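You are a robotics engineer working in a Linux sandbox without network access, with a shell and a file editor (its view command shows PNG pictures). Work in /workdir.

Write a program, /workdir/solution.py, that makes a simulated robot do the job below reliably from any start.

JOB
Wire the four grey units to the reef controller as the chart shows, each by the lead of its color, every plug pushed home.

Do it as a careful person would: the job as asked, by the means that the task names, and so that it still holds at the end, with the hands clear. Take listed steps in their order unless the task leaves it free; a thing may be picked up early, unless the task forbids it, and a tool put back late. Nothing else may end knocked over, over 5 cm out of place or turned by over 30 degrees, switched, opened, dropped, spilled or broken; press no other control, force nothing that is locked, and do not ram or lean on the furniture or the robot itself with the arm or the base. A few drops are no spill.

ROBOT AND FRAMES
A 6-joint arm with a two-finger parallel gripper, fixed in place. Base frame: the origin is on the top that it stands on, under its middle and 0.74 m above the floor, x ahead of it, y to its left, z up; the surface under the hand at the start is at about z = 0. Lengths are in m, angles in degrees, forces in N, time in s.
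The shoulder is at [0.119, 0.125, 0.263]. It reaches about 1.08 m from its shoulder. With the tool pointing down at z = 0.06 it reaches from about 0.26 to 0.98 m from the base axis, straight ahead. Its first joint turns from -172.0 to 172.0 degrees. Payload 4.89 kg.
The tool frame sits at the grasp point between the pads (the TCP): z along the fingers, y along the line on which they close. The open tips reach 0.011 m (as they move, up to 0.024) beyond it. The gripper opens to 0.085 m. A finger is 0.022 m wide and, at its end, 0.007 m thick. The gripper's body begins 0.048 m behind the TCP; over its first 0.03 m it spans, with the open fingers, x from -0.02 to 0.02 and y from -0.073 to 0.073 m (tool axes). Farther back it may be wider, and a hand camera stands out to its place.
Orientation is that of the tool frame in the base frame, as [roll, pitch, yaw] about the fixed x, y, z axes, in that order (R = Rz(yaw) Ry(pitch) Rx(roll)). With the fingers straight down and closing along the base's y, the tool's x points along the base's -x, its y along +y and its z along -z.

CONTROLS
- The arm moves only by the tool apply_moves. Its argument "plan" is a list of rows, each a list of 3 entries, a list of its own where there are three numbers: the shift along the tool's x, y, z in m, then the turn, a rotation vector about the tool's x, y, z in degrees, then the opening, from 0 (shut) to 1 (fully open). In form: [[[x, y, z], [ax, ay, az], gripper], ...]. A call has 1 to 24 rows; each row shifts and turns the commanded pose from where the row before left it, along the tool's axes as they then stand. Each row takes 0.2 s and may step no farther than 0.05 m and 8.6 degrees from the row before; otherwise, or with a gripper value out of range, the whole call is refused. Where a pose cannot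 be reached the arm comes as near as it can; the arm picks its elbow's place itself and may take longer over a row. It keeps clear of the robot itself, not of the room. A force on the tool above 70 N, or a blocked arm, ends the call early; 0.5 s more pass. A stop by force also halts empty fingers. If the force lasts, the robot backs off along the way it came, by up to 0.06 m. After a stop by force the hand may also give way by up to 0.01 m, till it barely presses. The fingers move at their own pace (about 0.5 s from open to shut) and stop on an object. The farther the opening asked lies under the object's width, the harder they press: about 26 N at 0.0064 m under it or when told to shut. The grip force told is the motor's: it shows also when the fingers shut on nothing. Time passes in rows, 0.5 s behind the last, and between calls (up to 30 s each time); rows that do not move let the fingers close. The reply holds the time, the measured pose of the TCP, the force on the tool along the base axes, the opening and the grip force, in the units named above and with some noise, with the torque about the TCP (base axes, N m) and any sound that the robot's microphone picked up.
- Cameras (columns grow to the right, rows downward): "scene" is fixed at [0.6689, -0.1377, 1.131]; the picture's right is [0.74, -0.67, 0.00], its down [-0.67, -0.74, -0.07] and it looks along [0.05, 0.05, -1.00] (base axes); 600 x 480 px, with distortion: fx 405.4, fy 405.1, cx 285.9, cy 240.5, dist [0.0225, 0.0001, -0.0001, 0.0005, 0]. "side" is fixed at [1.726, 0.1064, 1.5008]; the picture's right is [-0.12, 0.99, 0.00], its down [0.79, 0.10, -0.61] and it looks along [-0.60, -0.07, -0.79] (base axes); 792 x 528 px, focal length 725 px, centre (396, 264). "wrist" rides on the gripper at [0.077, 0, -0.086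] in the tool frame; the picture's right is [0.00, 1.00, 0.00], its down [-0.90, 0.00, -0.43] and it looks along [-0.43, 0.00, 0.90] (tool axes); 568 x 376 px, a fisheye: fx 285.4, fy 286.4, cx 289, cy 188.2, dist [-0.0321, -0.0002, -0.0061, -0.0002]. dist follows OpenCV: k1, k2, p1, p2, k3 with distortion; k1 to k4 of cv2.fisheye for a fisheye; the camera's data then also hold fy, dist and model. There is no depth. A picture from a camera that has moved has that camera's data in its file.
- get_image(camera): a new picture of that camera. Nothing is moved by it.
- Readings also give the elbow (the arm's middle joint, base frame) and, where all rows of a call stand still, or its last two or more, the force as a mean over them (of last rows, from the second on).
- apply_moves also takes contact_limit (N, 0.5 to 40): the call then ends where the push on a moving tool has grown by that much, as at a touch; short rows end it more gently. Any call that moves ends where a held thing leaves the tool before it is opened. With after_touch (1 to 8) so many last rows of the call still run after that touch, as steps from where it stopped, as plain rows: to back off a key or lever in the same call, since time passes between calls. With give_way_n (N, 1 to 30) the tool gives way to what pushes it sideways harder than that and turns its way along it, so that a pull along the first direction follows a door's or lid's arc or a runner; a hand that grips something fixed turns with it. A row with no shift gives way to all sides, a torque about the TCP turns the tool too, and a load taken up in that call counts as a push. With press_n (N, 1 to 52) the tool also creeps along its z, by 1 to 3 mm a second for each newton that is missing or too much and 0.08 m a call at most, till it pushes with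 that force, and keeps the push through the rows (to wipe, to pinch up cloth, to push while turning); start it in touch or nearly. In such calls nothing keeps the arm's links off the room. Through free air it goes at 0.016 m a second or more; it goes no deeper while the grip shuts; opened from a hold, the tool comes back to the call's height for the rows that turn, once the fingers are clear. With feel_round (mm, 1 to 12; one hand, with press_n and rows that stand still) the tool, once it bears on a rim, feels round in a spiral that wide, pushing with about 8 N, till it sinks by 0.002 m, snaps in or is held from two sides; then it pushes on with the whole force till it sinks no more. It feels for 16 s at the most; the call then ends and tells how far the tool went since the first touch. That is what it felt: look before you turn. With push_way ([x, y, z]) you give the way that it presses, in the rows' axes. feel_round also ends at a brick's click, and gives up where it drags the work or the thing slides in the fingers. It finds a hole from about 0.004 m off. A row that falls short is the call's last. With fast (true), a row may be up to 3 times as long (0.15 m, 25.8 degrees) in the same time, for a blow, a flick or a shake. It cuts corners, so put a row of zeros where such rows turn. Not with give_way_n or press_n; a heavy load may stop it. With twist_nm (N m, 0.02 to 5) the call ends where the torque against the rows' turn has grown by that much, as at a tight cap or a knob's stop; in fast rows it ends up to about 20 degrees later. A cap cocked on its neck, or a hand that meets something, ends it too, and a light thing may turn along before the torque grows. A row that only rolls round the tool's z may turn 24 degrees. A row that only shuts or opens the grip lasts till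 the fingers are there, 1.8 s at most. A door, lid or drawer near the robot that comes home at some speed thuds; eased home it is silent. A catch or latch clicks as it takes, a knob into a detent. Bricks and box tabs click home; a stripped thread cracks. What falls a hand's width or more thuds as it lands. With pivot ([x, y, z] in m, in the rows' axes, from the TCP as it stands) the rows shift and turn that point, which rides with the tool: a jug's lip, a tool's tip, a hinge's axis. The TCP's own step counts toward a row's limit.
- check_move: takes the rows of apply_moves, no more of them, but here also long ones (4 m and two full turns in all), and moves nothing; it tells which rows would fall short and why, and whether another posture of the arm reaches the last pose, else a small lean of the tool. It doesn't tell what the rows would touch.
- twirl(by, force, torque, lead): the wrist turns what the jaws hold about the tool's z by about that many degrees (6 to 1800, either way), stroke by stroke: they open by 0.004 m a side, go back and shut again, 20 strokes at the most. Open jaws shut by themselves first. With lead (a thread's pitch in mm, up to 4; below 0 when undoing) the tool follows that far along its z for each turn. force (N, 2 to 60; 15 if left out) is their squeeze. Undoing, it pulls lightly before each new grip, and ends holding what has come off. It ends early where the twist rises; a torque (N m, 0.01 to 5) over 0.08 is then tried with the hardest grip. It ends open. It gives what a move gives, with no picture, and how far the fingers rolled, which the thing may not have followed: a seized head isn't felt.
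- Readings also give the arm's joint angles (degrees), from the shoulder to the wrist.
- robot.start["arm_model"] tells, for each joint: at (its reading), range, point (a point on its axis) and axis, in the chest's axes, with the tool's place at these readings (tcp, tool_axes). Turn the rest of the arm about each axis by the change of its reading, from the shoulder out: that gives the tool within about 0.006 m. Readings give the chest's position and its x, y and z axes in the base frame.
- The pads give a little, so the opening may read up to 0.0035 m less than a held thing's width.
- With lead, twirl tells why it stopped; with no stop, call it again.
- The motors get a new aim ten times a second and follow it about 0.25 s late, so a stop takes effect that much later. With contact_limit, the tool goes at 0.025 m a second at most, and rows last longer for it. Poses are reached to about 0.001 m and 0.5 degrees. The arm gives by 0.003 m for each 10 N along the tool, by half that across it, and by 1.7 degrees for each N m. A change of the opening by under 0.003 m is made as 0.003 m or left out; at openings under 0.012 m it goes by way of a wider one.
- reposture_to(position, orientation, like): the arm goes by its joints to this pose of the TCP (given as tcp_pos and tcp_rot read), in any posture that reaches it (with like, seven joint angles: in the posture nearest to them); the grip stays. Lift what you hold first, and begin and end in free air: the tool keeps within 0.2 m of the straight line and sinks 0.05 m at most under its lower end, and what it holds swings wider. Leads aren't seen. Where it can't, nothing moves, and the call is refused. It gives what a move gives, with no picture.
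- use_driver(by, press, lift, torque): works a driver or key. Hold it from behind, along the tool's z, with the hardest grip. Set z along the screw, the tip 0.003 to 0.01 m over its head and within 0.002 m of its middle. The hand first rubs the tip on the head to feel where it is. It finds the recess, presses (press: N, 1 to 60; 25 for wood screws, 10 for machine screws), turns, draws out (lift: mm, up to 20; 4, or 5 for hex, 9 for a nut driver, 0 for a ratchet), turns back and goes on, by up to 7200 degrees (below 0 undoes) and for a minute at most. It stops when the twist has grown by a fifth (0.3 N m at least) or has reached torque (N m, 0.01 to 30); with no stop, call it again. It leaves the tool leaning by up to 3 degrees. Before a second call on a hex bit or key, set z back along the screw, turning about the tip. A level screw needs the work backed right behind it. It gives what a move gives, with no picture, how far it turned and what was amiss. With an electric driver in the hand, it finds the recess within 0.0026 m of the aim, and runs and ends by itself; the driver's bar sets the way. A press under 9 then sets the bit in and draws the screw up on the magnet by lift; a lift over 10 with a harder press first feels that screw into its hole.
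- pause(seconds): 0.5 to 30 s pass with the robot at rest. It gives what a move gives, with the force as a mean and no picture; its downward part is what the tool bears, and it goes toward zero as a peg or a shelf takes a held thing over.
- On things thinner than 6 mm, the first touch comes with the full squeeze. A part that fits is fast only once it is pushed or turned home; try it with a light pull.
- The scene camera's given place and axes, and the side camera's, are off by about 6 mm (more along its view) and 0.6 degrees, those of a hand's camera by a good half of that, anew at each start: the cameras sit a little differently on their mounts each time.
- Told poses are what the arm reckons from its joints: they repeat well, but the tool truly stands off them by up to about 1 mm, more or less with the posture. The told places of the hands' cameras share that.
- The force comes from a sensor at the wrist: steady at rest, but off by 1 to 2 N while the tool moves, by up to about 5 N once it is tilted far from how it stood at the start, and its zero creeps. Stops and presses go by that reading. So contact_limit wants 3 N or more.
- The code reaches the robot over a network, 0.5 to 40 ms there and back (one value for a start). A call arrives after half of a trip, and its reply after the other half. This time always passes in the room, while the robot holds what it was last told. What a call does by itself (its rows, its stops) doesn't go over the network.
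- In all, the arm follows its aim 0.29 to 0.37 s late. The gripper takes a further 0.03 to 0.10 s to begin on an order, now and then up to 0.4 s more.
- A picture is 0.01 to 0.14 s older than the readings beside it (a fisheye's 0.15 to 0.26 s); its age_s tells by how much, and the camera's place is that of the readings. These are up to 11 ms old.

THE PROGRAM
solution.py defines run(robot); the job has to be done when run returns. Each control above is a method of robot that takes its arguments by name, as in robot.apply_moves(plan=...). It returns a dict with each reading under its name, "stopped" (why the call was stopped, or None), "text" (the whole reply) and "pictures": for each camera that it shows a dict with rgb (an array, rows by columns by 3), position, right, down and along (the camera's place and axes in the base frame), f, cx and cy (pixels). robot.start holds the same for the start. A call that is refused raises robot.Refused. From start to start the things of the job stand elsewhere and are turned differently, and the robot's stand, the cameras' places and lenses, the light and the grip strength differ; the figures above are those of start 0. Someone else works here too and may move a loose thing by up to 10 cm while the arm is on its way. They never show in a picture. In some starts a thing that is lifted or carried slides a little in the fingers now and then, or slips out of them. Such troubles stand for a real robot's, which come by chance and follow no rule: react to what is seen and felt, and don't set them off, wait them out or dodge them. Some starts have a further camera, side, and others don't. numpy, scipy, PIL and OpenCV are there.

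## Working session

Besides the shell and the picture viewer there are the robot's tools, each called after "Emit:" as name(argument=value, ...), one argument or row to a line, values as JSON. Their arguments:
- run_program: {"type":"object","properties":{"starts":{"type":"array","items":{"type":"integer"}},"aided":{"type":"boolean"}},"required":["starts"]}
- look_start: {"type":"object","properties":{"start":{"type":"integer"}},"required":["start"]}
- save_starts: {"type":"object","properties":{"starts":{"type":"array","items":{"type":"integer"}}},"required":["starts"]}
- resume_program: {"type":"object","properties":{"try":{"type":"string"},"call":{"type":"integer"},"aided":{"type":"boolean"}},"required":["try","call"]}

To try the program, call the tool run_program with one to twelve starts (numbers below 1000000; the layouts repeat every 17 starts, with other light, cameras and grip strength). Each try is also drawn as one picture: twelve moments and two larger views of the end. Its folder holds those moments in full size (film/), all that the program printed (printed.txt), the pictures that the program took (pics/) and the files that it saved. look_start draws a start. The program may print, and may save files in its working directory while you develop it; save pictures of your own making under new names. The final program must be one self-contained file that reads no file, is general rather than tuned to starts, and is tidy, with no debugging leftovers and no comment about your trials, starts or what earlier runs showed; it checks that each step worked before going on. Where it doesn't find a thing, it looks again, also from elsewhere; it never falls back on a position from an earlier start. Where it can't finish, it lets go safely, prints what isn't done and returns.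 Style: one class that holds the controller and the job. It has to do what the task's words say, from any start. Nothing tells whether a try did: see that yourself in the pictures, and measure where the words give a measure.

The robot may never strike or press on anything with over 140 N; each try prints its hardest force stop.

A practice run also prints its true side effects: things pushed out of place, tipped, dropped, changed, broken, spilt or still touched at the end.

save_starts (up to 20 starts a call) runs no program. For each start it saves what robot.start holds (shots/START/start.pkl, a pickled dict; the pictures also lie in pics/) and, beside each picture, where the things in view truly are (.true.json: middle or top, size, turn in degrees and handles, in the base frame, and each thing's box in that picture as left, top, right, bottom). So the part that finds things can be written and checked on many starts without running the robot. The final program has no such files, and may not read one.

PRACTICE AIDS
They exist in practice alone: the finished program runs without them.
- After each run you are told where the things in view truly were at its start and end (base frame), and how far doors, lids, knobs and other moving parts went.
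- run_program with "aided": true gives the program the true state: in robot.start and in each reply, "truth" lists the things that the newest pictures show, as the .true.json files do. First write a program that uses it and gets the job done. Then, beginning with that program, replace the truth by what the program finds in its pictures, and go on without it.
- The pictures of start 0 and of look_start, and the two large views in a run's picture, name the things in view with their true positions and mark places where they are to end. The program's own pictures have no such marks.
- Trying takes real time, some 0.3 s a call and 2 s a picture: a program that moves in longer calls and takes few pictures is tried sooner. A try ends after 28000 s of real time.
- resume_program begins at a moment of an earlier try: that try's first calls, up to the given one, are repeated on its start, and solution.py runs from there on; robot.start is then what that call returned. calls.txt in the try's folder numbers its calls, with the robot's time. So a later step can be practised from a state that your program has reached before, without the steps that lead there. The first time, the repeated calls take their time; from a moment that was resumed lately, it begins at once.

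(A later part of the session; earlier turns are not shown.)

```bash
cd /workdir && ls && wc -l src/* && cat build.py && cat ed.py && cat src/a_head.py
```

```text
base.py
build.py
cal10.pkl
ed.py
forces.py
kin.py
lib.py
meas14.pkl
pics
row1.pkl
row1b.pkl
rows.pkl
rows2.pkl
runs
sb.sh
shots
show.py
sol.py
solution.py
src
start0
t1.py
t10.py
t11.py
t12.py
t13.py
t14.py
t15.py
t16.py
t17.py
t18.py
t19.py
t2.py
t20.py
t21.py
t22.py
t23.py
t3.py
t4.py
t5.py
t6.py
t7.py
t8.py
t9.py
v
  368 src/a_head.py
  148 src/b_arm.py
  186 src/c_plugs.py
  130 src/d_1move.py
  152 src/d_2setup.py
  311 src/d_3job.py
   29 src/dev.py
    5 src/full.py
   43 src/x1.py
   19 src/x2.py
 1391 total
import sys,glob
parts=sorted(glob.glob('/workdir/src/[a-d]_*.py'))
src=''.join(open(p).read() for p in parts)
open('/workdir/sol.py','w').write(src)
for extra in sys.argv[1:]: src+='\n\n'+open(f'/workdir/src/{extra}.py').read()
open('/workdir/solution.py','w').write(src)
def rep(f,a,b):
    p='/workdir/src/'+f+'.py'; s=open(p).read(); assert s.count(a)==1,(f,s.count(a),a[:60]); open(p,'w').write(s.replace(a,b))
def setdef(f,name,new):
    import re
    p='/workdir/src/'+f+'.py'; s=open(p).read()
    m=re.search(r'^( *)def '+name+r'\(',s,re.M); ind=len(m.group(1)); L=s[m.start():].split('\n'); n=1
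    while n<len(L) and (not L[n].strip() or len(L[n])-len(L[n].lstrip())>ind): n+=1
    while not L[n-1].strip(): n-=1
    old='\n'.join(L[:n]); new=new.strip('\n')
    if not new: old+='\n\n' if ind else '\n\n\n'
    assert old in s; open(p,'w').write(s.replace(old,new))
"""Wires the four grey units to the reef controller as the chart shows.

A place is (x, y, yaw) on the table. The frames of the row of housings and of
the chart have x to the right as seen from their front, y inward and z up.
A pose of the hand is (x, y, z, heading, pitch, roll): the heading is that of
the tool's x (the camera's side, where a held plug's pin points), and pitch and
roll lean the fingers away from straight down. Metres and degrees throughout.
"""
from contextlib import suppress
from functools import cache
from itertools import permutations, product
from types import SimpleNamespace

import cv2
import numpy as np
from scipy import ndimage
from scipy.optimize import least_squares
from scipy.spatial.transform import Rotation

UP = np.array([0.0, 0.0, 1.0])
FLIP = np.diag([1.0, -1.0, -1.0])
FULL_OPENING = 0.085
PLUG_OPENING = 0.023
TIP = 0.0242                              # the fingertips beyond the TCP, round a plug
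HOVER = 0.07                              # from the last look to the grip
ARM_STIFFNESS = 3300.0                    # N/m, across the fingers
FINGER = 0.011                            # half the width of a finger
HAND = np.array([[0.08, 0, -0.098, 0.028], [-0.045, 0, -0.1, 0.03]]   # balls in the tool frame
                + [[0, side * y, z, radius] for side in (-1, 1) for y, z, radius in
                   ((0.011, 0.014, 0.01), (0.02, -0.008, 0.012),
                    (0.028, -0.027, 0.017), (0.043, -0.06, 0.021))])
STAND = [(np.array(centre), np.eye(3), np.array(half)) for centre, half in   # the robot's plate and foot
         (([0, -0.055, 0.05], [0.155, 0.175, 0.055]), ([0.06, 0, 0.17], [0.087, 0.087, 0.18]))]
POLE, POLE_RADIUS = np.array([-0.075, -0.165]), 0.04

SOCKETS = np.array([[x, 0.0, 0.042] for x in
                    (-0.218, -0.138, -0.063, -0.021, 0.021, 0.063, 0.138, 0.218)])
UNITS, PORTS = (0, 1, 6, 7), (2, 3, 4, 5)
RING_RADIUS = 0.008

BODY = np.array([0.0145, 0.0065, 0.0065]) # half sizes of a plug's body
CORD = 0.0033                             # its thickness
CARRY_HEIGHT = 0.55                       # a hanging lead clears the housings
HOPELESS = 20.0                           # the trouble of a plug that can't be gripped
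PIN = {"red": 0.014, "blue": 0.014, "green": 0.0095, "yellow": 0.0095}
TINTS = {"red": (1, 18, 0.6), "blue": (223, 14, 0.64),     # hue, its spread, saturation
         "green": (136, 25, 0.5), "yellow": (50, 11, 0.72)}
TABLE = np.array([[-0.64, -0.23], [0.64, 0.52]])           # corners, in the row's frame
SEARCH_SPOTS = [(0.37, 0.08), (-0.37, 0.08), (-0.18, -0.1), (0.18, -0.1), (0.15, 0.13), (-0.15, 0.13),
                (-0.33, 0.3), (-0.52, 0.05), (0.52, 0.05), (0.33, 0.3)]

CHART_LEAN = 30.0
CHART_FOOT = np.array([0.21, 0.0965])     # half sizes
CHART_HEIGHT = 0.30                       # along the board
# Where a socket's label is printed on its housing, and where and how large on the chart.
NAME_FIELD = SimpleNamespace(label_x=(-0.029, 0.029), label_z=(0.0525, 0.0675),
                             across=(-0.192, -0.064), scale=1.65, ink=-1)
PORT_FIELD = SimpleNamespace(label_x=(-0.01, 0.01), label_z=(0.0505, 0.0745),
                             across=(0.163, 0.191), scale=0.75, ink=1)


# ---------------------------------------------------------------- geometry

def turn(yaw):
    return Rotation.from_euler("z", yaw, degrees=True).as_matrix()


def wrap(angle):
    return (angle + 180.0) % 360.0 - 180.0


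def norm(vectors):
    return np.linalg.norm(vectors, axis=-1)


def grid(*axes):
    """Every combination of the given values, one to a row."""
    return np.stack(np.meshgrid(*axes, indexing="ij"), -1).reshape(-1, len(axes)).astype(float)


def to_base(place, points):
    return np.asarray(points, float) @ turn(place[2]).T + [place[0], place[1], 0.0]


def to_local(place, points):
    return (np.asarray(points, float) - [place[0], place[1], 0.0]) @ turn(place[2])


def axes_of(poses):
    """The tool's axes, as columns, of one pose or many."""
    angles = np.asarray(poses, float)[..., [3, 5, 4]] * [1, 1, -1]
    return Rotation.from_euler("ZXY", angles, degrees=True).as_matrix() @ FLIP


def pose_of(reply):
    """The measured pose of the hand."""
    axes = Rotation.from_euler("xyz", reply["tcp_rot"], degrees=True).as_matrix()
    heading, roll, dip = Rotation.from_matrix(axes @ FLIP).as_euler("ZXY", degrees=True)
    return np.r_[reply["tcp_pos"], heading, -dip, roll]


def shifted(pose, offset):
    return np.r_[pose[:3] + offset, pose[3:]]


def box(place, centre, half, lean=0.0):
    tilt = Rotation.from_euler("x", -lean, degrees=True).as_matrix()
    return to_base(place, centre), turn(place[2]) @ tilt, np.array(half, float)


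def gap_to(balls, boxes):
    """The least distance of each set of balls (x, y, z, radius) from the boxes."""
    gap = np.full(balls.shape[:-2], 1.0)
    for centre, axes, half in boxes:
        beyond = np.abs((balls[..., :3] - centre) @ axes) - half
        distance = norm(np.maximum(beyond, 0)) + np.minimum(beyond.max(-1), 0)
        gap = np.minimum(gap, (distance - balls[..., 3]).min(-1))
    return gap


def ray_range(origin, rays, boxes, grow=0.0):
    """How far each ray goes before it meets a box; infinite if it meets none."""
    reach = np.full(rays.shape[:-1], np.inf)
    for centre, axes, half in boxes:
        start, way = (origin - centre) @ axes, rays @ axes + 1e-12
        first, second = (-half - grow - start) / way, (half + grow - start) / way
        enter, leave = np.minimum(first, second).max(-1), np.maximum(first, second).min(-1)
        reach = np.where((enter < leave) & (enter > 0), np.minimum(reach, enter), reach)
    return reach


def on_board(across, height):
    """Points of the chart's printed face, in the chart's frame."""
    lean = np.radians(CHART_LEAN)
    return np.stack(np.broadcast_arrays(across, height * np.sin(lean) - CHART_FOOT[1],
                                        height * np.cos(lean) + 0.003), -1)


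def row_boxes(place):
    return [box(place, [0, 0.036, 0.038], [0.252, 0.034, 0.038]),
            box(place, [0, 0.046, 0.041], [0.091, 0.044, 0.041])]


def chart_boxes(place):
    return [box(place, on_board(0.0, CHART_HEIGHT / 2), [0.21, 0.003, 0.153], CHART_LEAN),
            box(place, [0, 0.035, 0.04], [0.14, 0.06, 0.04]),
            box(place, [0, 0.025, 0.12], [0.14, 0.035, 0.04])]


# ----------------------------------------------------------------- cameras

def make_view(picture, mount=(0.0,) * 6):
    """A picture with its camera; mount corrects the told place and axes."""
    left, _, right = np.linalg.svd(np.array([picture[k] for k in ("right", "down", "along")]).T)
    told = left @ right
    return SimpleNamespace(
        rgb=np.ascontiguousarray(picture["rgb"]),
        origin=np.array(picture["position"], float) + told @ mount[:3],
        axes=told @ Rotation.from_rotvec(mount[3:]).as_matrix(),
        focal=np.array([picture["f"], picture.get("fy", picture["f"])]),
        centre=np.array([picture["cx"], picture["cy"]]),
        dist=np.array(picture.get("dist", np.zeros(5)), float),
        fisheye=picture.get("model") == "fisheye")


def fisheye_stretch(view, angle):
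    return np.polyval(np.r_[view.dist[3::-1], 1.0], angle ** 2)


def project(view, points):
    seen = (np.asarray(points, float) - view.origin) @ view.axes
    radius = norm(seen[..., :2]) + 1e-12
    angle = np.minimum(np.arctan2(radius, seen[..., 2]), 1.4)
    if view.fisheye:
        spread = angle * fisheye_stretch(view, angle)
    else:
        spread = np.tan(angle)
        spread = spread * np.polyval([view.dist[1], view.dist[0], 1.0], np.minimum(spread, 1.5) ** 2)
    return seen[..., :2] * (spread / radius)[..., None] * view.focal + view.centre


def rays_of(view, pixels):
    """Unit rays through pixels of the hand's fisheye camera."""
    flat = (np.asarray(pixels, float) - view.centre) / view.focal
    angle = spread = norm(flat) + 1e-12
    for _ in range(8):
        angle = np.minimum(spread / fisheye_stretch(view, angle), 1.4)
    return np.concatenate([flat * (np.sin(angle) / spread)[..., None],
                           np.cos(angle)[..., None]], -1) @ view.axes.T


def in_picture(view, pixels, border=0):
    size = np.array(view.rgb.shape[1::-1])
    inside = ((pixels >= border) & (pixels <= size - 1 - border)).all(-1)
    if view.fisheye:
        inside &= norm(pixels - view.centre) < size[0] / 2 - border
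    return inside


def shades_at(view, points, blur=0.0):
    """Brightness at a 2-D array of points; colours count as dark."""
    shade = view.rgb.min(2).astype(np.float32)
    if blur:
        shade = cv2.GaussianBlur(shade, (0, 0), blur)
    pixels = project(view, points).astype(np.float32)
    values = cv2.remap(shade, pixels[..., 0], pixels[..., 1], cv2.INTER_LINEAR)
    return np.where(in_picture(view, pixels), values, np.median(shade))


def standardised(values):
    values = values - values.mean(-1, keepdims=True)
    return values / (norm(values)[..., None] + 1e-6)


# ------------------------------------------- the housings and the chart

def row_pattern(step):
    """Points on the tops of the housings and on the table round them, with their shades."""
    x, y = grid(np.arange(-0.25, 0.251, step), np.arange(0.006, 0.09, step)).T

    def patch(left, right, near, far):
        return (x > left) & (x < right) & (y > near) & (y < far)

    shade = np.full(x.shape, 0.15)
    shade[patch(-0.076, 0.076, 0.012, 0.024)] = 0.45
    shade[patch(-0.078, 0.0115, 0.034, 0.077)] = 0.65
    for middle in SOCKETS[UNITS, 0]:
        shade[patch(middle - 0.034, middle + 0.034, 0, 0.07)] = 0.42
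        shade[patch(middle - 0.028, middle + 0.028, 0.01, 0.024)] = 0.6
        shade[np.hypot(x - middle + 0.02, y - 0.049) < 0.009] = 0.2
    controller = np.abs(x) < 0.091
    on_top = controller | (y < 0.07)
    table = grid(np.arange(-0.25, 0.251, step * 1.5), [-0.05, 0.14], [0.0])
    points = np.c_[x, y, np.where(controller, 0.082, 0.076)][on_top]
    return np.vstack([points, table]), np.r_[shade[on_top], np.full(len(table), 0.7)]


def chart_lines():
    """Heights along the board of the chart's four lines, from the top."""
    return 0.218 - 0.0585 * np.arange(4)


def chart_pattern(step):
    """Points on the chart, with their shades: dark port boxes and coloured bars."""
    across, height = grid(np.arange(-0.2, 0.205, step), np.arange(0.01, 0.255, step / 1.5)).T
    shade = np.full(across.shape, 0.7)
    for line in chart_lines():
        shade[(np.abs(across + 0.128) < 0.04) & (np.abs(height - line) < 0.009)] = 0.45
        shade[(np.abs(across - 0.015) < 0.085) & (np.abs(height - line + 0.006) < 0.005)] = 0.2
        shade[(np.abs(across - 0.146) < 0.047) & (np.abs(height - line) < 0.0225)] = 0.15
    return on_board(across, height), shade


def search_pattern(views, pattern, low, high, yaws):
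    """The places between two corners where a pattern matches the views, best first."""
    points, shades = pattern
    cell, rim = 0.01, 32
    xs, ys = (np.arange(a - rim * cell, b + rim * cell, cell) for a, b in zip(low, high))
    wide, deep = len(xs) - 2 * rim, len(ys) - 2 * rim
    weights = standardised(shades).astype(np.float32)
    total = np.zeros((len(yaws), wide, deep))
    for view in views:
        layers = {}
        for z in np.unique(points[:, 2]):
            plane = grid(xs, ys, [z]).reshape(len(xs), len(ys), 3)
            layers[z] = np.sqrt(shades_at(view, plane, 1.3)).astype(np.float32)
        for index, yaw in enumerate(yaws):
            cells = np.round(points @ turn(yaw).T / cell).astype(int) + rim
            match, mean, power = np.zeros((3, wide, deep), np.float32)
            for (i, j, _), z, weight in zip(cells, points[:, 2], weights):
                part = layers[z][i:i + wide, j:j + deep]
                match += weight * part
                mean += part
                power += part * part
            match /= np.sqrt(np.maximum(power - mean ** 2 / len(points), 0) + 0.2 * len(points))
            total[index] += np.maximum(ndimage.maximum_filter(match, 2), 0) ** 3
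    places = []
    for _ in range(6):
        index, i, j = np.unravel_index(total.argmax(), total.shape)
        places.append(np.array([xs[i + rim], ys[j + rim], yaws[index]]))
        total[np.abs(wrap(yaws - yaws[index])) < 15, max(i - 3, 0):i + 4, max(j - 3, 0):j + 4] = -1
    return places


def refine_pattern(view, pattern, place):
    """The best place near the given one, and its correlation with the view."""
    points, shades = pattern
    steps = grid(*[(0, -1, 1)] * 3)
    for size in (0.008, 0.008, 0.004, 0.004, 0.002, 0.002, 0.001):
        places = place + steps * [size, size, size * 250]
        seen = shades_at(view, np.array([to_base(p, points) for p in places]), 0.6 + size * 150)
        scores = standardised(np.sqrt(seen)) @ standardised(shades)
        place = places[scores.argmax()]
    return scores.max(), place


def best_place(views, pattern, places):
    """The best correlation and the mean place, over the views, of the likeliest of the places."""
    fits = np.array([[np.r_[refine_pattern(view, pattern, place)] for view in views] for place in places])
    fit = fits[(np.maximum(fits[..., 0], 0) ** 3).sum(1).argmax()]
    trust = np.maximum(fit[:, 0], 0.01) ** 12 * [10 if view.fisheye else 1 for view in views]
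    return fit[:, 0].max(), np.average(fit[:, 1:], 0, trust)


def find_ring(view, row, socket, reach):
    """The pixel of the socket's ring if it shows within reach of its place, else None."""
    cell = 0.00025
    half = int(1.35 * RING_RADIUS / cell)
    offsets = np.arange(-half - int(reach / cell), half + int(reach / cell) + 1) * cell
    face = grid(offsets, [0.0], offsets).reshape(len(offsets), -1, 3)
    inner = slice(len(offsets) // 2 - half, len(offsets) // 2 + half + 1)
    radius = norm(face[inner, inner])
    ring = cv2.GaussianBlur(((radius < RING_RADIUS) & (radius > 0.003)).astype(np.float32), (0, 0), 3)
    seen = shades_at(view, to_base(row, face + socket)).astype(np.float32)
    match = cv2.matchTemplate(seen, ring, cv2.TM_CCOEFF_NORMED)
    i, j = np.unravel_index(match.argmax(), match.shape)
    pixel = project(view, to_base(row, socket + face[i + half, j + half]))
    return pixel if match[i, j] > 0.8 and in_picture(view, pixel, 15) else None


def fit_rings(pictures, row):
    """The camera's mount and the row's place that fit the sockets' rings, and each ring's misfit."""
    guess = np.r_[np.zeros(6), row]
    for reach in (0.014, 0.004):
        seen = [(picture, socket, find_ring(make_view(picture, guess[:6]), guess[6:], socket, reach))
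                for picture, socket in product(pictures, SOCKETS)]
        seen = [sighting for sighting in seen if sighting[2] is not None]

        def misfit(values):
            errors = [project(make_view(picture, values[:6]), to_base(values[6:], socket)) - pixel
                      for picture, socket, pixel in seen]
            return np.r_[values[:3] / 0.012, values[3:6] / 0.025, np.ravel(errors)]

        guess = least_squares(misfit, guess, x_scale=[1] * 8 + [200], loss="soft_l1", f_scale=0.5).x
    return guess[:6], guess[6:], norm(misfit(guess)[6:].reshape(-1, 2))


def likeness(label, patch):
    """How well a label matches some part of a patch, at any likely size."""
    best = -1.0
    for scale, shape in product(np.arange(0.7, 1.3, 0.04), (0.8, 0.9, 1.0, 1.12)):
        sized = cv2.resize(label, None, fx=scale * shape, fy=scale)
        if all(np.less_equal(sized.shape, patch.shape)):
            best = max(best, cv2.matchTemplate(patch, sized, cv2.TM_CCOEFF_NORMED).max())
    return best


def print_at(view, points, count):
    """The fine detail of the brightness on a patch of points, in so many columns."""
    shades = shades_at(view, points.reshape(count, -1, 3)).astype(np.float32)
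    return cv2.GaussianBlur(shades, (0, 0), 1.0) - cv2.GaussianBlur(shades, (0, 0), 6.0)


def match_labels(chart_view, chart, row_views, row):
    """How well the name and the port on each line of the chart match the label of each socket."""
    scores = np.zeros((len(chart_lines()), len(SOCKETS)))
    for index, socket in enumerate(SOCKETS):
        field = NAME_FIELD if index in UNITS else PORT_FIELD
        xs, zs = np.arange(*field.label_x, 0.0005), np.arange(*field.label_z, 0.0005)
        label = to_base(row, grid(socket[0] + xs, [0.0005], zs))
        labels = [print_at(view, label, len(xs)) for view in row_views
                  if in_picture(view, project(view, label)).all()]
        across, heights = (np.arange(*span, 0.0005 * field.scale) for span in (field.across, (-0.023, 0.023)))
        for number, height in enumerate(chart_lines()):
            points = to_base(chart, on_board(*grid(across, height + heights).T))
            patch = field.ink * print_at(chart_view, points, len(across))
            scores[number, index] = max((likeness(seen, patch) for seen in labels), default=0.0)
    return scores
```

```bash
cd /workdir && cat src/d_3job.py
```

```text
    # ------------------------------------------------- taking up a lead

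    def grips_for(self, view, plug):
        """The clear grips of a plug, best first, and how awkward each is."""
        ground = max(0.0, plug[2] + 0.011 - ray_range(plug[:3] + 0.01 * UP, -UP, row_boxes(self.row)))
        middle, floor = finger_room(view, plug)
        poses, costs = grip_poses(middle, ground + floor + 0.0013)
        clear = self.approachable(poses)
        return poses[clear], costs[clear]

    def sightings(self, view, colour):
        """What a view shows of a lead, each plug or else just the cord, with the trouble of taking it."""
        cord, plugs = lead_points(view, [colour]), find_plugs(view, colour)
        if len(cord) < 60:
            return []
        found = [SimpleNamespace(colour=colour, plug=None, rest=np.median(cord, 0), trouble=100 + 1 / len(cord))]
        port, unit = self.wiring[colour]
        for plug in plugs:
            self.last_seen[colour] = to_local(self.row, plug[:3])
            rest = next((other[:3] for other in plugs if other is not plug), found[0].rest)
            reversed_loop = ((rest - plug[:3]) @ axes_of(plug)[:, 1] > 0) != (unit > port)
            misses = sum(norm(miss - plug[:3]) < 0.015 for miss in self.misses)
            trouble = (min(self.grips_for(view, plug)[1], default=HOPELESS) + 0.4 * reversed_loop
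                       + min(2 * covered(view, colour), 3) + HOPELESS * (misses / 2) ** 2)
            self.note(colour, to_local(self.row, plug[:3]), round(wrap(plug[3] - self.row[2] - 90)), round(covered(view, colour), 1), trouble)
            found.append(SimpleNamespace(colour=colour, plug=plug, rest=rest, trouble=trouble))
        return found

    def choose_plug(self, colours):
        """Searches the bench for loose plugs of these colours, and returns the best sighting."""
        found = []
        for x, y, *_ in [self.last_seen[colour] for colour in colours if colour in self.last_seen] + SEARCH_SPOTS:
            with suppress(RuntimeError):
                if abs(x) < 0.3:
                    self.aim_at([x, y, 0], [0, -0.04, 0.3 if y < 0 else 0.4])
                else:
                    self.aim_at([x, y, 0], [0, 0, 0.38], -70 * np.sign(x))
                view = self.view()
                found += [sighting for colour in colours for sighting in self.sightings(view, colour)]
            if any(sighting.plug is not None for sighting in found):
                break
        if not found:
            raise RuntimeError("no loose lead is in sight")
        return min(found, key=lambda sighting: sighting.trouble)

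    def measure_plug(self, colour, plug):
        """Measures a plug from two sides, ending above it. Returns its pose and its grips."""
        for side in (1, -1, 0.6):
            spot, about = to_local(self.row, plug[:3]), plug[3] - self.row[2]
            aside = 0.08 * turn(about)[:, 1]
            from_row = spot - [np.clip(spot[0], -0.1, 0.1), 0.04, 0]
            self.aim_at(spot, side * np.sign(aside @ from_row) * aside + 0.21 * UP, about - 90)
            first = self.view()
            plug = min(find_plugs(first, colour), key=lambda seen: norm(seen[:3] - plug[:3]), default=plug)
            self.travel(backed_off(self.grips_for(first, plug)[0], HOVER), lowest=0.1)
            second = self.view()
            fitted, score = fit_plug([first, second], colour, plug, [0.004, 0.004, 0.006, 8, 12, 0])
            self.note(colour, to_local(self.row, fitted[:3]), fitted[3:], score, finger_room(second, fitted)[1])
            if score > 0.75:
                if fitted[2] < BODY[2] + 0.002 and abs(fitted[4]) < 4:
                    fitted[[2, 4]] = BODY[2], 0.0
                return fitted, self.grips_for(second, fitted)[0]
        raise RuntimeError(f"the {colour} plug can't be made out")

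    def pick(self, colour, thing, grips, thickness):
        """Grips a plug or a cord at the given pose."""
        grip = grips[self.travel(backed_off(grips, HOVER), lowest=0.07)]
        self.follow(line(self.pose, backed_off(grip, 0.03)), pace=0.02, ramp=1)
        if not self.glide(grip, pace=0.003, contact_limit=6):
            self.glide(shifted(self.pose, 0.0015 * UP))
        middle = (thing[:3] - self.pose[:3]) @ axes_of(self.pose) * [1, 0, 1]
        slant = self.pose[4] - thing[4]
        width = self.set_opening(0.0)
        self.note(colour, grip[3:] - thing[3:], (self.pose - grip)[:3] * 1000, middle * 1000, width, self.force())
        if abs(width - thickness) > 0.0025:
            raise RuntimeError(f"the {colour} lead wasn't gripped")
        self.held = SimpleNamespace(colour=colour, middle=middle, slant=slant)
        self.misses.clear()

    def pinch_cord(self, sighting):
        """Takes a lead whose plug can't be gripped by its cord, a little behind that plug."""
        end = sighting.rest if sighting.plug is None else sighting.plug[:3]
        styles = grid([0], (0, 12, -12, 24, -24, 36), (0, -6, 6))

        def grips(spot):
            poses = lowered(spot, styles, spot[2] - 0.0022)[0]
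            return poses[self.approachable(poses)]

        def trouble(spot):
            crowded = self.misses + [self.seat_of(socket)[:3] for socket in self.seated]
            return (norm(spot[:3] + 0.07 * axes_of(spot)[:, 0] - end)
                    + sum(max(0.0, 0.2 - 2.5 * norm(point - spot[:3])) for point in crowded))

        def best(rank):
            for spot in sorted(cord_spots(self.view(), sighting.colour), key=rank):
                if len(grips(spot)):
                    return spot
            raise RuntimeError(f"the {sighting.colour} lead can't be gripped where it lies")

        self.aim_at(to_local(self.row, end), [0, -0.04, 0.3])
        rough = best(trouble)
        self.misses.append(rough[:3])
        self.travel(backed_off(grips(rough), HOVER), lowest=0.1)
        exact = best(lambda spot: norm(spot[:3] - rough[:3]) + abs(wrap(spot[3] - rough[3])) / 1000)
        self.note(to_local(self.row, end), to_local(self.row, rough[:3]), to_local(self.row, exact[:3]))
        self.pick(sighting.colour, exact, grips(exact), CORD)

    # -------------------------------------------------- carrying a lead

    def hand_for(self, thing):
        """The pose of the hand that puts what it holds at a pose."""
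        pose = thing + [0, 0, 0, 0, self.held.slant, 0]
        return shifted(pose, -axes_of(pose) @ self.held.middle)

    def hand_at(self, x, y, z, heading=0.0):
        """The same for a point of the row's frame, with a heading from the inward direction."""
        return self.hand_for(np.r_[to_base(self.row, [x, y, z]), self.row[2] + 90 + heading, 0, 0])

    def landing(self, colour):
        """The x in front of the row where a lead's loose plug lies clear of the others."""
        near = SOCKETS[self.open_sockets(colour)[-1], 0]
        xs = near + np.arange(-0.06, 0.061, 0.005)
        room = np.abs(xs[:, None] - SOCKETS[list(self.seated), 0]).min(1, initial=0.07)
        return xs[(room - 0.1 * np.abs(xs - near)).argmax()]

    def carry(self, corners, pace):
        """Takes the hanging lead smoothly through the poses, and tells whether there was a way."""
        corners = [self.pose, *corners]
        path = np.vstack([sweep(self.arm, *pair) for pair in zip(corners, corners[1:])])
        leaning = np.array([within_reach(self.arm, pose) for pose in path])
        path = np.vstack([path[:1], ndimage.uniform_filter1d(leaning, 5, 0, mode="nearest"), leaning[-1:]])
        room = self.clearance(path)
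        if room.min() < min(room[0], 0.003) - 0.003 or not self.feasible(path):
            return False
        self.follow(path, pace, ramp=6)
        return True

    def bring_lead(self, rest, above, descent):
        """Lifts a whole lead clear over the rest of it, takes it to a pose and lowers it from there."""
        self.follow(line(self.pose, backed_off(self.pose, HOVER)), pace=0.02)
        over = np.r_[(self.pose[:2] + rest[:2]) / 2, above[2], self.pose[3], self.held.slant, 0]
        if not any(self.carry([shifted(over, share * (above - over)[:3])], 0.035) for share in (0, 0.2, 0.4, 0.7)):
            raise RuntimeError("the lead can't be lifted")
        if not (self.carry([above], 0.03) and self.carry(descent, 0.025)):
            raise RuntimeError("the lead can't be brought to the front")

    def lay_out(self, sighting):
        """Lays a lead along the front of the row by its cord, so that a plug comes to lie free."""
        self.pinch_cord(sighting)
        x = self.landing(sighting.colour)
        side = np.sign(x)
        ends = np.array([self.hand_at(x - 0.06 * side, -0.1, 0.03, -about * side) for about in (80, 55)])
        if len(self.open_sockets(sighting.colour)) == 2:
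            end, back = ends[np.argmax(self.clearance(ends) > 0)], -side * turn(self.row[2])[:, 0]
            self.bring_lead(sighting.rest, shifted(end, 0.12 * back + (CARRY_HEIGHT - 0.05) * UP),
                            [shifted(end, 0.1 * back + 0.2 * UP), shifted(end, 0.06 * UP)])
        self.travel(ends, lowest=0.12, contact_limit=6)
        self.let_go()

    def lay_down(self):
        """Lays what the fingers still hold in front of the row if it can, and lets go."""
        if self.holding():
            x = np.clip(to_local(self.row, self.pose[:3])[0], -0.25, 0.25)
            with suppress(RuntimeError):
                self.travel([self.hand_at(x, y, 0.04) for y in (-0.085, -0.11)], lowest=0.105, contact_limit=6)
        self.let_go()

    def holding(self):
        return self.held is not None and self.reply["gripper_width"] > 0.0008

    def let_go(self):
        """Lowers what the fingers hold till it rests, opens them and draws back."""
        if self.held:
            self.last_seen[self.held.colour] = to_local(self.row, self.pose[:3])
        if self.holding():
            down = line(self.pose, np.r_[self.pose[:2], TIP + 0.004, self.pose[3:]])
            clear = np.cumprod(self.clearance(down) > -0.003).sum()
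            self.glide(down[max(clear - 1, 0)], contact_limit=4)
        self.release()

    def release(self):
        self.held = None
        self.set_opening(PLUG_OPENING)
        if self.pose[2] < 0.13 and self.clearance(backed_off(self.pose, 0.05)) > 0:
            self.glide(backed_off(self.pose, 0.05))

    # ------------------------------------------------------- plugging in

    def open_sockets(self, colour):
        return [socket for socket in self.wiring[colour] if socket not in self.seated]

    def seat_of(self, socket):
        """The pose of a plug that is home in a socket."""
        return np.r_[to_base(self.row, SOCKETS[socket] - [0, BODY[0], 0]), self.row[2] + 90, 0, 0]

    def heard(self, word, since):
        return any(word in sound for sound in self.sounds[since:])

    def push_home(self, home):
        """Pushes the held plug on toward its home. Tells whether it snapped in."""
        inward, pin = turn(self.row[2])[:, 1], PIN[self.held.colour]
        rest, since = self.force(), len(self.sounds)
        self.nudge((home - self.pose)[:3] - inward * (pin - 0.001), rows=2)
        for _ in range(20):
            push, short = (rest - self.force()) @ inward, (home - self.pose)[:3] @ inward
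            self.note(round(short * 1000, 1), (self.force() - rest) @ turn(self.row[2]), np.array(self.reply["torque"]) @ turn(self.row[2]))
            limit = 14 if short > pin - 0.003 else 52   # on the rim, or in the hole
            if self.heard("snap", since) or push > limit or short < -0.008 or not self.nudge(0.0025 * inward):
                break
        self.nudge(-inward * max((rest - self.force()) @ inward - 1, 0) / ARM_STIFFNESS)
        return self.heard("snap", since)

    def plug_in(self, socket):
        """Puts the held plug into a socket, feeling above and below for the hole if need be."""
        colour, home = self.held.colour, self.hand_for(self.seat_of(socket))
        if self.held.slant < 0:
            raise RuntimeError("the fingers lean toward the housing, so the plug needs a new grip")
        before = -turn(self.row[2])[:, 1] * (PIN[colour] + 0.007)
        self.travel([shifted(home, 1.3 * before)], lowest=0.1, contact_limit=8)
        self.note("inhand", self.in_hand())
        for rise in (0.0, 0.0035, -0.0035, 0.007, -0.007):
            if self.reply["gripper_width"] < 0.009:
                raise RuntimeError("the plug slipped out")
            self.glide(shifted(home, before + rise * UP))
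            if self.push_home(shifted(home, rise * UP)):
                self.release()
                self.seated[socket] = colour
                return
            self.nudge(before, rows=3)
        raise RuntimeError("the plug didn't go home")

    def inspect(self):
        """Looks at every seated plug. Forgets those that are gone, and redoes one that stands out."""
        for x in (-0.17, 0.0, 0.17):
            near = [socket for socket in self.seated if abs(SOCKETS[socket, 0] - x) < 0.08]
            if not near:
                continue
            self.aim_at([x, -0.02, SOCKETS[0, 2]], [0, -0.02, 0.2])
            view = self.view()
            level = view.origin + view.rays * ((SOCKETS[0, 2] - view.origin[2]) / view.rays[..., 2:])
            view.known &= to_local(self.row, level)[..., 1] < -0.002   # the glossy fronts mirror the plugs
            for socket in near:
                colour, seat = self.seated[socket], self.seat_of(socket)
                plug, score = fit_plug([view], colour, seat, [0.004, 0.001, 0, 2, 0, 0])
                out = (seat - plug)[:3] @ axes_of(seat)[:, 0]
                self.note(socket, colour, out * 1000, score)
                if score < 0.5 or out > 0.0033:
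                    del self.seated[socket]
                    self.last_seen[colour] = SOCKETS[socket] - [0, 0.06, 0]
                if score >= 0.5 and out > 0.0033:
                    self.pick(colour, plug, self.grips_for(view, plug)[0], 2 * BODY[1])
                    self.nudge(-0.025 * axes_of(seat)[:, 0], rows=10)
                    self.plug_in(socket)

    # ------------------------------------------------------------ the job

    def wire_one_plug(self):
        """Seats the loose plug of a lead that is half done, or else the first plug of another."""
        sighting = self.choose_plug([colour for colour in self.wiring if len(self.open_sockets(colour)) == 1]
                                    or [colour for colour in self.wiring if self.open_sockets(colour)])
        if sighting.trouble >= HOPELESS:
            self.lay_out(sighting)
            return
        colour, sockets = sighting.colour, self.open_sockets(sighting.colour)
        self.misses.append(sighting.plug[:3])
        self.pick(colour, *self.measure_plug(colour, sighting.plug), 2 * BODY[1])
        if len(sockets) == 2:
            self.last_seen[colour] = self.landing(colour), -0.08
            curl = np.sign((sighting.rest - self.pose[:3]) @ axes_of(self.pose)[:, 1])
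            x = self.landing(colour) - 0.015 * curl
            self.note("landing", self.landing(colour), curl)
            self.bring_lead(sighting.rest, self.hand_at(x, -0.012, CARRY_HEIGHT),
                            [self.hand_at(x, -0.025, 0.22), self.hand_at(SOCKETS[sockets[0], 0], -0.05, 0.09)])
        else:
            self.follow(line(self.pose, backed_off(self.pose, HOVER)), contact_limit=8)
        self.plug_in(sockets[0])

    def wire_all(self):
        """Seats plug after plug; all are looked over at the end, and whenever one was heard to pop."""
        inspected = 0
        for _ in range(36):
            try:
                if len(self.seated) == len(SOCKETS) or self.heard("pop", inspected):
                    inspected = len(self.sounds)
                    self.inspect()
                    if len(self.seated) == len(SOCKETS):
                        return
                self.wire_one_plug()
            except RuntimeError as setback:
                self.note("SETBACK", setback)
                self.lay_down()

    def run(self):
        try:
            self.find_bench()
            self.make_room()
            self.read_chart(self.locate_sockets())
            self.wire_all()
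        except RuntimeError as setback:
            print("Stopped:", setback)
        self.restore_chart()
        if self.chart_home is not None:
            print("Not done: the chart isn't back in its place")
        for colour in TINTS:
            if colour not in self.wiring or self.open_sockets(colour):
                print(f"Not done: the {colour} lead isn't plugged in at both ends")


def run(robot):
    ReefWiring(robot).run()
```

```bash
cd /workdir && cat src/x1.py src/dev.py src/full.py src/d_1move.py
```

```text
class X(Dev):
    def work(s,changes,pivot):
        poses=s.pose+np.vstack([np.zeros(6),changes,changes[-1],changes[-1]])
        poses[:,:3]-=(axes_of(poses)-axes_of(s.pose))@pivot
        return s.apply(rows_along(poses,s.opening))
    def push(s,home,mode):
        R=turn(s.row[2]); inward=R[:,1]; pin=PIN['blue']
        rest,t0,since=s.force(),np.array(s.reply['torque']),len(s.sounds)
        pivot=s.held.middle+(BODY[0]+pin-0.005)*inward@axes_of(home)
        s.nudge((home-s.pose)[:3]-inward*(pin-0.001),rows=2); top=0; last=1
        if mode==3:
            s.apply(rows_along(np.array([s.pose]*4),0.0),press_n=28,feel_round=5,push_way=(inward@axes_of(s.pose)).tolist())
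            s.note(s.reply['text'][:400].replace('\n',' | '))
            top=push=(rest-s.force())@inward; short=(home-s.pose)[:3]@inward
        for k in range(20*(mode==4)):
            F=s.force()-rest; T=np.array(s.reply['torque'])-t0-np.cross(axes_of(s.pose)@pivot,F)
            push,short=-F@inward,(home-s.pose)[:3]@inward; top=max(top,push)
            s.note(mode,round(short*1000,1),(F@R).round(1),(T@R).round(2),(s.pose-home)[3:5].round(1))
            if s.heard('snap',since) or push>(16 if short>pin-0.002 else 36): break
            c=np.r_[0.002*inward,0,0,0]
            if short<pin-0.002: c+=np.r_[(F+push*inward)/8000,0,0,0]
            ch=[c]
            if push>5 and last-short<0.0012:
                ch=[c+np.r_[R@[0.0022*np.sin(a),0,-0.003*np.cos(a)],np.sin(a),2*np.cos(a),0] for a in np.arange(7)*np.pi/3]+[c]
            last=short
            s.work(np.array(ch),pivot)
        s.nudge(-inward*max(push-1,0)/ARM_STIFFNESS)
        return s.heard('snap',since),top,short
def run(robot):
    s=X(robot); s.row=np.array([0.5379,-0.0278,44.9726]); s.opening=0.0; s.chart=np.array([0.38,0.33,62.])
    s.held=SimpleNamespace(colour='blue',middle=np.array([0.00175,0,0.0215]),slant=8.0)
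    home=s.hand_for(s.seat_of(5)); inward=turn(s.row[2])[:,1]; rng=np.random.default_rng(0)
    for dz,dp,dh in ((0,0,0),(0,-3,0),(1,-6,1),(-1,6,-1),(1.5,0,2),(-2.5,0,0),(2.5,0,0),(0,10,0),(-4,0,0),(0,-10,0)):
        res=[]
        for mode in (4,3):
            tip=s.held.middle+0.028*inward@axes_of(home)
            h=home+[0,0,dz/1000,dh,dp,0]; h[:3]-=(axes_of(h)-axes_of(home))@tip
            s.glide(shifted(h,-0.021*inward)); s.note('TRIAL',dz,dp,dh); t=s.reply['clock']
            ok,top,short=s.push(h,mode); res.append(f"m{mode}:{'ok' if ok else 'FAIL'} {top:.0f} @{short*1000:.0f} {s.reply['clock']-t:.0f}s")
            if ok:
                s.set_opening(PLUG_OPENING); s.glide(home); s.set_opening(0.0)
            s.nudge(-0.026*inward,rows=5)
        print(dz,dp,dh,*res)
import pickle,time,traceback,sys,inspect
np.set_printoptions(precision=4,suppress=True,linewidth=220)
class Dev(ReefWiring):
    def __init__(s,robot):
        super().__init__(robot); s.pics=[]; s.log=open('log.txt','w'); s.calls=0
    def note(s,*a): print(f"{s.reply['clock']:6.1f} {inspect.stack()[1].function}:",*[np.round(x,4) if isinstance(x,(float,np.ndarray)) else x for x in a],file=s.log,flush=True)
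    def picture(s):
        o=s.robot.get_image(camera='wrist'); p=o['pictures']['wrist']
        tag='/'.join(f.function for f in inspect.stack()[1:4][::-1] if f.function not in('view',))
        s.pics.append(dict(p=p,tag=tag,pose=s.pose,truth=o.get('truth'),row=s.row,chart=s.chart,mount=s.mount,width=s.reply['gripper_width'],clock=s.reply['clock'],seated=dict(s.seated)))
        s.note('pic',len(s.pics)-1,tag)
        return p
    def apply(s,plan,**g):
        n=len(s.sounds); r=super().apply(plan,**g)
        if not r or len(s.sounds)>n: s.note(s.reply['stopped'],s.sounds[n:],s.pose,s.reply['contact_force'])
        return r
    def in_hand(s):
        s.picture(); p=s.pics[-1]
        if not p['truth']: return
        c,q=min(true_plugs(p['truth']),key=lambda a:norm(a[1][:3]-s.pose[:3]))
        return c,(((q[:3]-s.pose[:3])@axes_of(s.pose)-s.held.middle)*1000).round(1),'tilt',q[4],'w',s.reply['gripper_width']
    def save(s): pickle.dump(dict(pics=s.pics,start=s.robot.start,row=s.row,chart=s.chart,mount=s.mount),open('dev.pkl','wb'))
def true_plugs(truth,row=None):
    out=[]
    for t in truth or []:
        if t['name'].endswith('plug'):
            c=t['name'].split()[0]; q=np.r_[t['centre'],t['yaw']+90,90-t['tilt'],0.]
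            q[:3]+=axes_of(q)[:,0]*(0.010-PIN[c])/2; out.append((c,q))
    return out
def run(robot):
    j=Dev(robot)
    try: j.run()
    except Exception: traceback.print_exc()
    j.note('END',j.seated); j.save()


class ReefWiring:
    """Drives the arm and does the job. A step that fails raises RuntimeError."""

    def __init__(self, robot):
        self.robot = robot
        self.arm = measure_arm(robot.start)
        self.reply = robot.start
        self.pose = pose_of(robot.start)
        self.opening = FULL_OPENING
        self.mount = np.zeros(6)
        self.sounds = []
        self.row = self.chart = self.chart_home = None
        self.wiring = {}     # colour: the sockets of its port and its unit
        self.seated = {}     # socket: the colour of the plug in it
        self.last_seen = {}  # colour: where a loose plug of it was, in the row's frame
        self.misses = []     # where grips have failed since the last good one
        self.held = None     # the held plug's middle in the tool frame, and the fingers' slant to it

    # ------------------------------------------------------------- moving

    def apply(self, plan, **guard):
        """Runs a plan, and tells whether it ran to its end."""
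        try:
            self.reply = self.robot.apply_moves(plan=plan, **guard)
        except self.robot.Refused as refusal:
            raise RuntimeError(f"a move was refused: {refusal}") from refusal
        self.pose = pose_of(self.reply)
        self.sounds += [text for text in self.reply["text"].splitlines() if text.startswith("heard")]
        return not self.reply["stopped"]

    def follow(self, path, pace=0.045, ramp=2, **guard):
        for plan in plans_along(path, self.opening, pace, ramp):
            if not self.apply(plan, **guard):
                raise RuntimeError("a move was stopped: " + self.reply["stopped"])

    def glide(self, goal, pace=0.02, **guard):
        """Goes straight to a pose near by, and tells whether nothing stopped the hand."""
        return all(self.apply(plan, **guard)
                   for plan in plans_along(line(self.pose, goal), self.opening, pace, 1))

    def nudge(self, offset, rows=1):
        """Shifts the aim of the arm, which gives where it presses on something."""
        shares = np.r_[np.linspace(0, 1, rows + 1), 1, 1]
        return self.apply(rows_along(np.array([shifted(self.pose, share * offset) for share in shares]),
                                     self.opening))

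    def force(self):
        return np.array(self.reply["contact_force"], float)

    def set_opening(self, opening):
        self.opening = opening
        self.apply(rows_along(np.array([self.pose] * 4), opening))
        return self.reply["gripper_width"]

    def seated_boxes(self):
        return [box(self.row, SOCKETS[socket] - [0, 0.02, 0], [BODY[1], 0.02, BODY[2]])
                for socket in self.seated]

    def clearance(self, poses, mind_chart=True):
        """The room to spare round the arm at each pose; below zero where it can't go."""
        stance = posture(self.arm, poses)
        moving = np.hstack([stance.outer, stance.hand])
        gaps = [gap_to(moving, STAND + row_boxes(self.row)), gap_to(stance.hand, self.seated_boxes()),
                (norm(moving[..., :2] - POLE) - moving[..., 3]).min(1) - POLE_RADIUS,
                (stance.outer[..., 2] - stance.outer[..., 3]).min(1) - 0.03]
        if mind_chart:
            gaps.append(gap_to(np.hstack([stance.inner, moving]), chart_boxes(self.chart)) - 0.012)
        return np.where(stance.reached, np.min(gaps, 0), -1.0)

    def approachable(self, grips):
        """Which of the grips the hand can come down to along its fingers."""
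        return np.all([self.clearance(backed_off(grips, away)) > 0.001 for away in (0, HOVER / 2, HOVER)], 0)

    def route(self, start, goal, lowest=0.13):
        """A clear path that crosses no lower than the given height, or None."""
        ends = np.array([start, goal])
        room = np.minimum(self.clearance(ends), 0.015) - 0.003
        for height in np.arange(lowest, 0.6, 0.04):
            tops = [end if end[2] >= height else within_reach(self.arm, np.r_[end[:2], height, end[3:]])
                    for end in ends]
            corners = [start, *tops, goal]
            path = np.vstack([sweep(self.arm, *pair) for pair in zip(corners, corners[1:])])
            wanted = (room + 0.05 * norm(path[:, None, :3] - ends[:, :3])).min(1)
            if (self.clearance(path) > np.minimum(wanted, min(room.max(), 0.012))).all():
                return path
        return None

    def feasible(self, path):
        poses = path[np.linspace(0, len(path) - 1, min(len(path), 21)).astype(int)]
        return "short" not in self.robot.check_move(plan=rows_along(poses, self.opening))["text"]

    def travel(self, goals, lowest=0.13, **gait):
        """Goes to the first of the goals that the arm can get to, and returns its index."""
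        for index in np.flatnonzero(self.clearance(goals) > 0)[:12]:
            path = self.route(self.pose, goals[index], lowest)
            if path is not None and self.feasible(path):
                self.follow(path, **gait)
                return index
        raise RuntimeError("the arm finds no clear way")

    # ------------------------------------------------------------ looking

    def picture(self):
        return self.robot.get_image(camera="wrist")["pictures"]["wrist"]

    def view(self):
        return add_tints(make_view(self.picture(), self.mount), self.row,
                         finger_boxes(self.pose, self.reply["gripper_width"]),
                         STAND + chart_boxes(self.chart) + self.seated_boxes())

    def aim_at(self, target, offset, heading=0.0):
        """Points the camera at a target from about that offset, both in the row's frame.

        The heading that the hand prefers is counted from the row's inward direction.
        """
        *angles, aside, stretch = grid(np.arange(-180, 180, 20), np.arange(-35, 66, 10),
                                       np.arange(-40, 41, 10), (-0.6, 0, 0.6), (1.0, 1.25, 1.5)).T
        poses = np.zeros((len(aside), 6))
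        poses[:, 3:] = np.transpose(angles) + [self.row[2] + 90 + heading, 0, 0]
        axes = axes_of(poses)
        sight = np.einsum("nij,nj->ni", axes @ self.arm.eye_axes, np.outer(aside, [1, 0, 0]) + [0, -0.2, 1])
        eyes = -sight * (norm(offset) * stretch / norm(sight))[:, None]
        poses[:, :3] = to_base(self.row, target) + eyes - axes @ self.arm.eye
        cost = norm(np.c_[(eyes @ turn(self.row[2]) - offset) / (0.15 * norm(offset)),
                          angles[0] / 60, angles[2] / 25, aside / 0.4])
        poses = poses[np.argsort(cost + 100 * (poses[:, 2] < 0.09))[:4000]]
        poses = poses[self.clearance(poses) > 0.015]
        self.travel(poses[np.sort(np.unique(posture(self.arm, poses).swing // 4, return_index=True)[1])])
```

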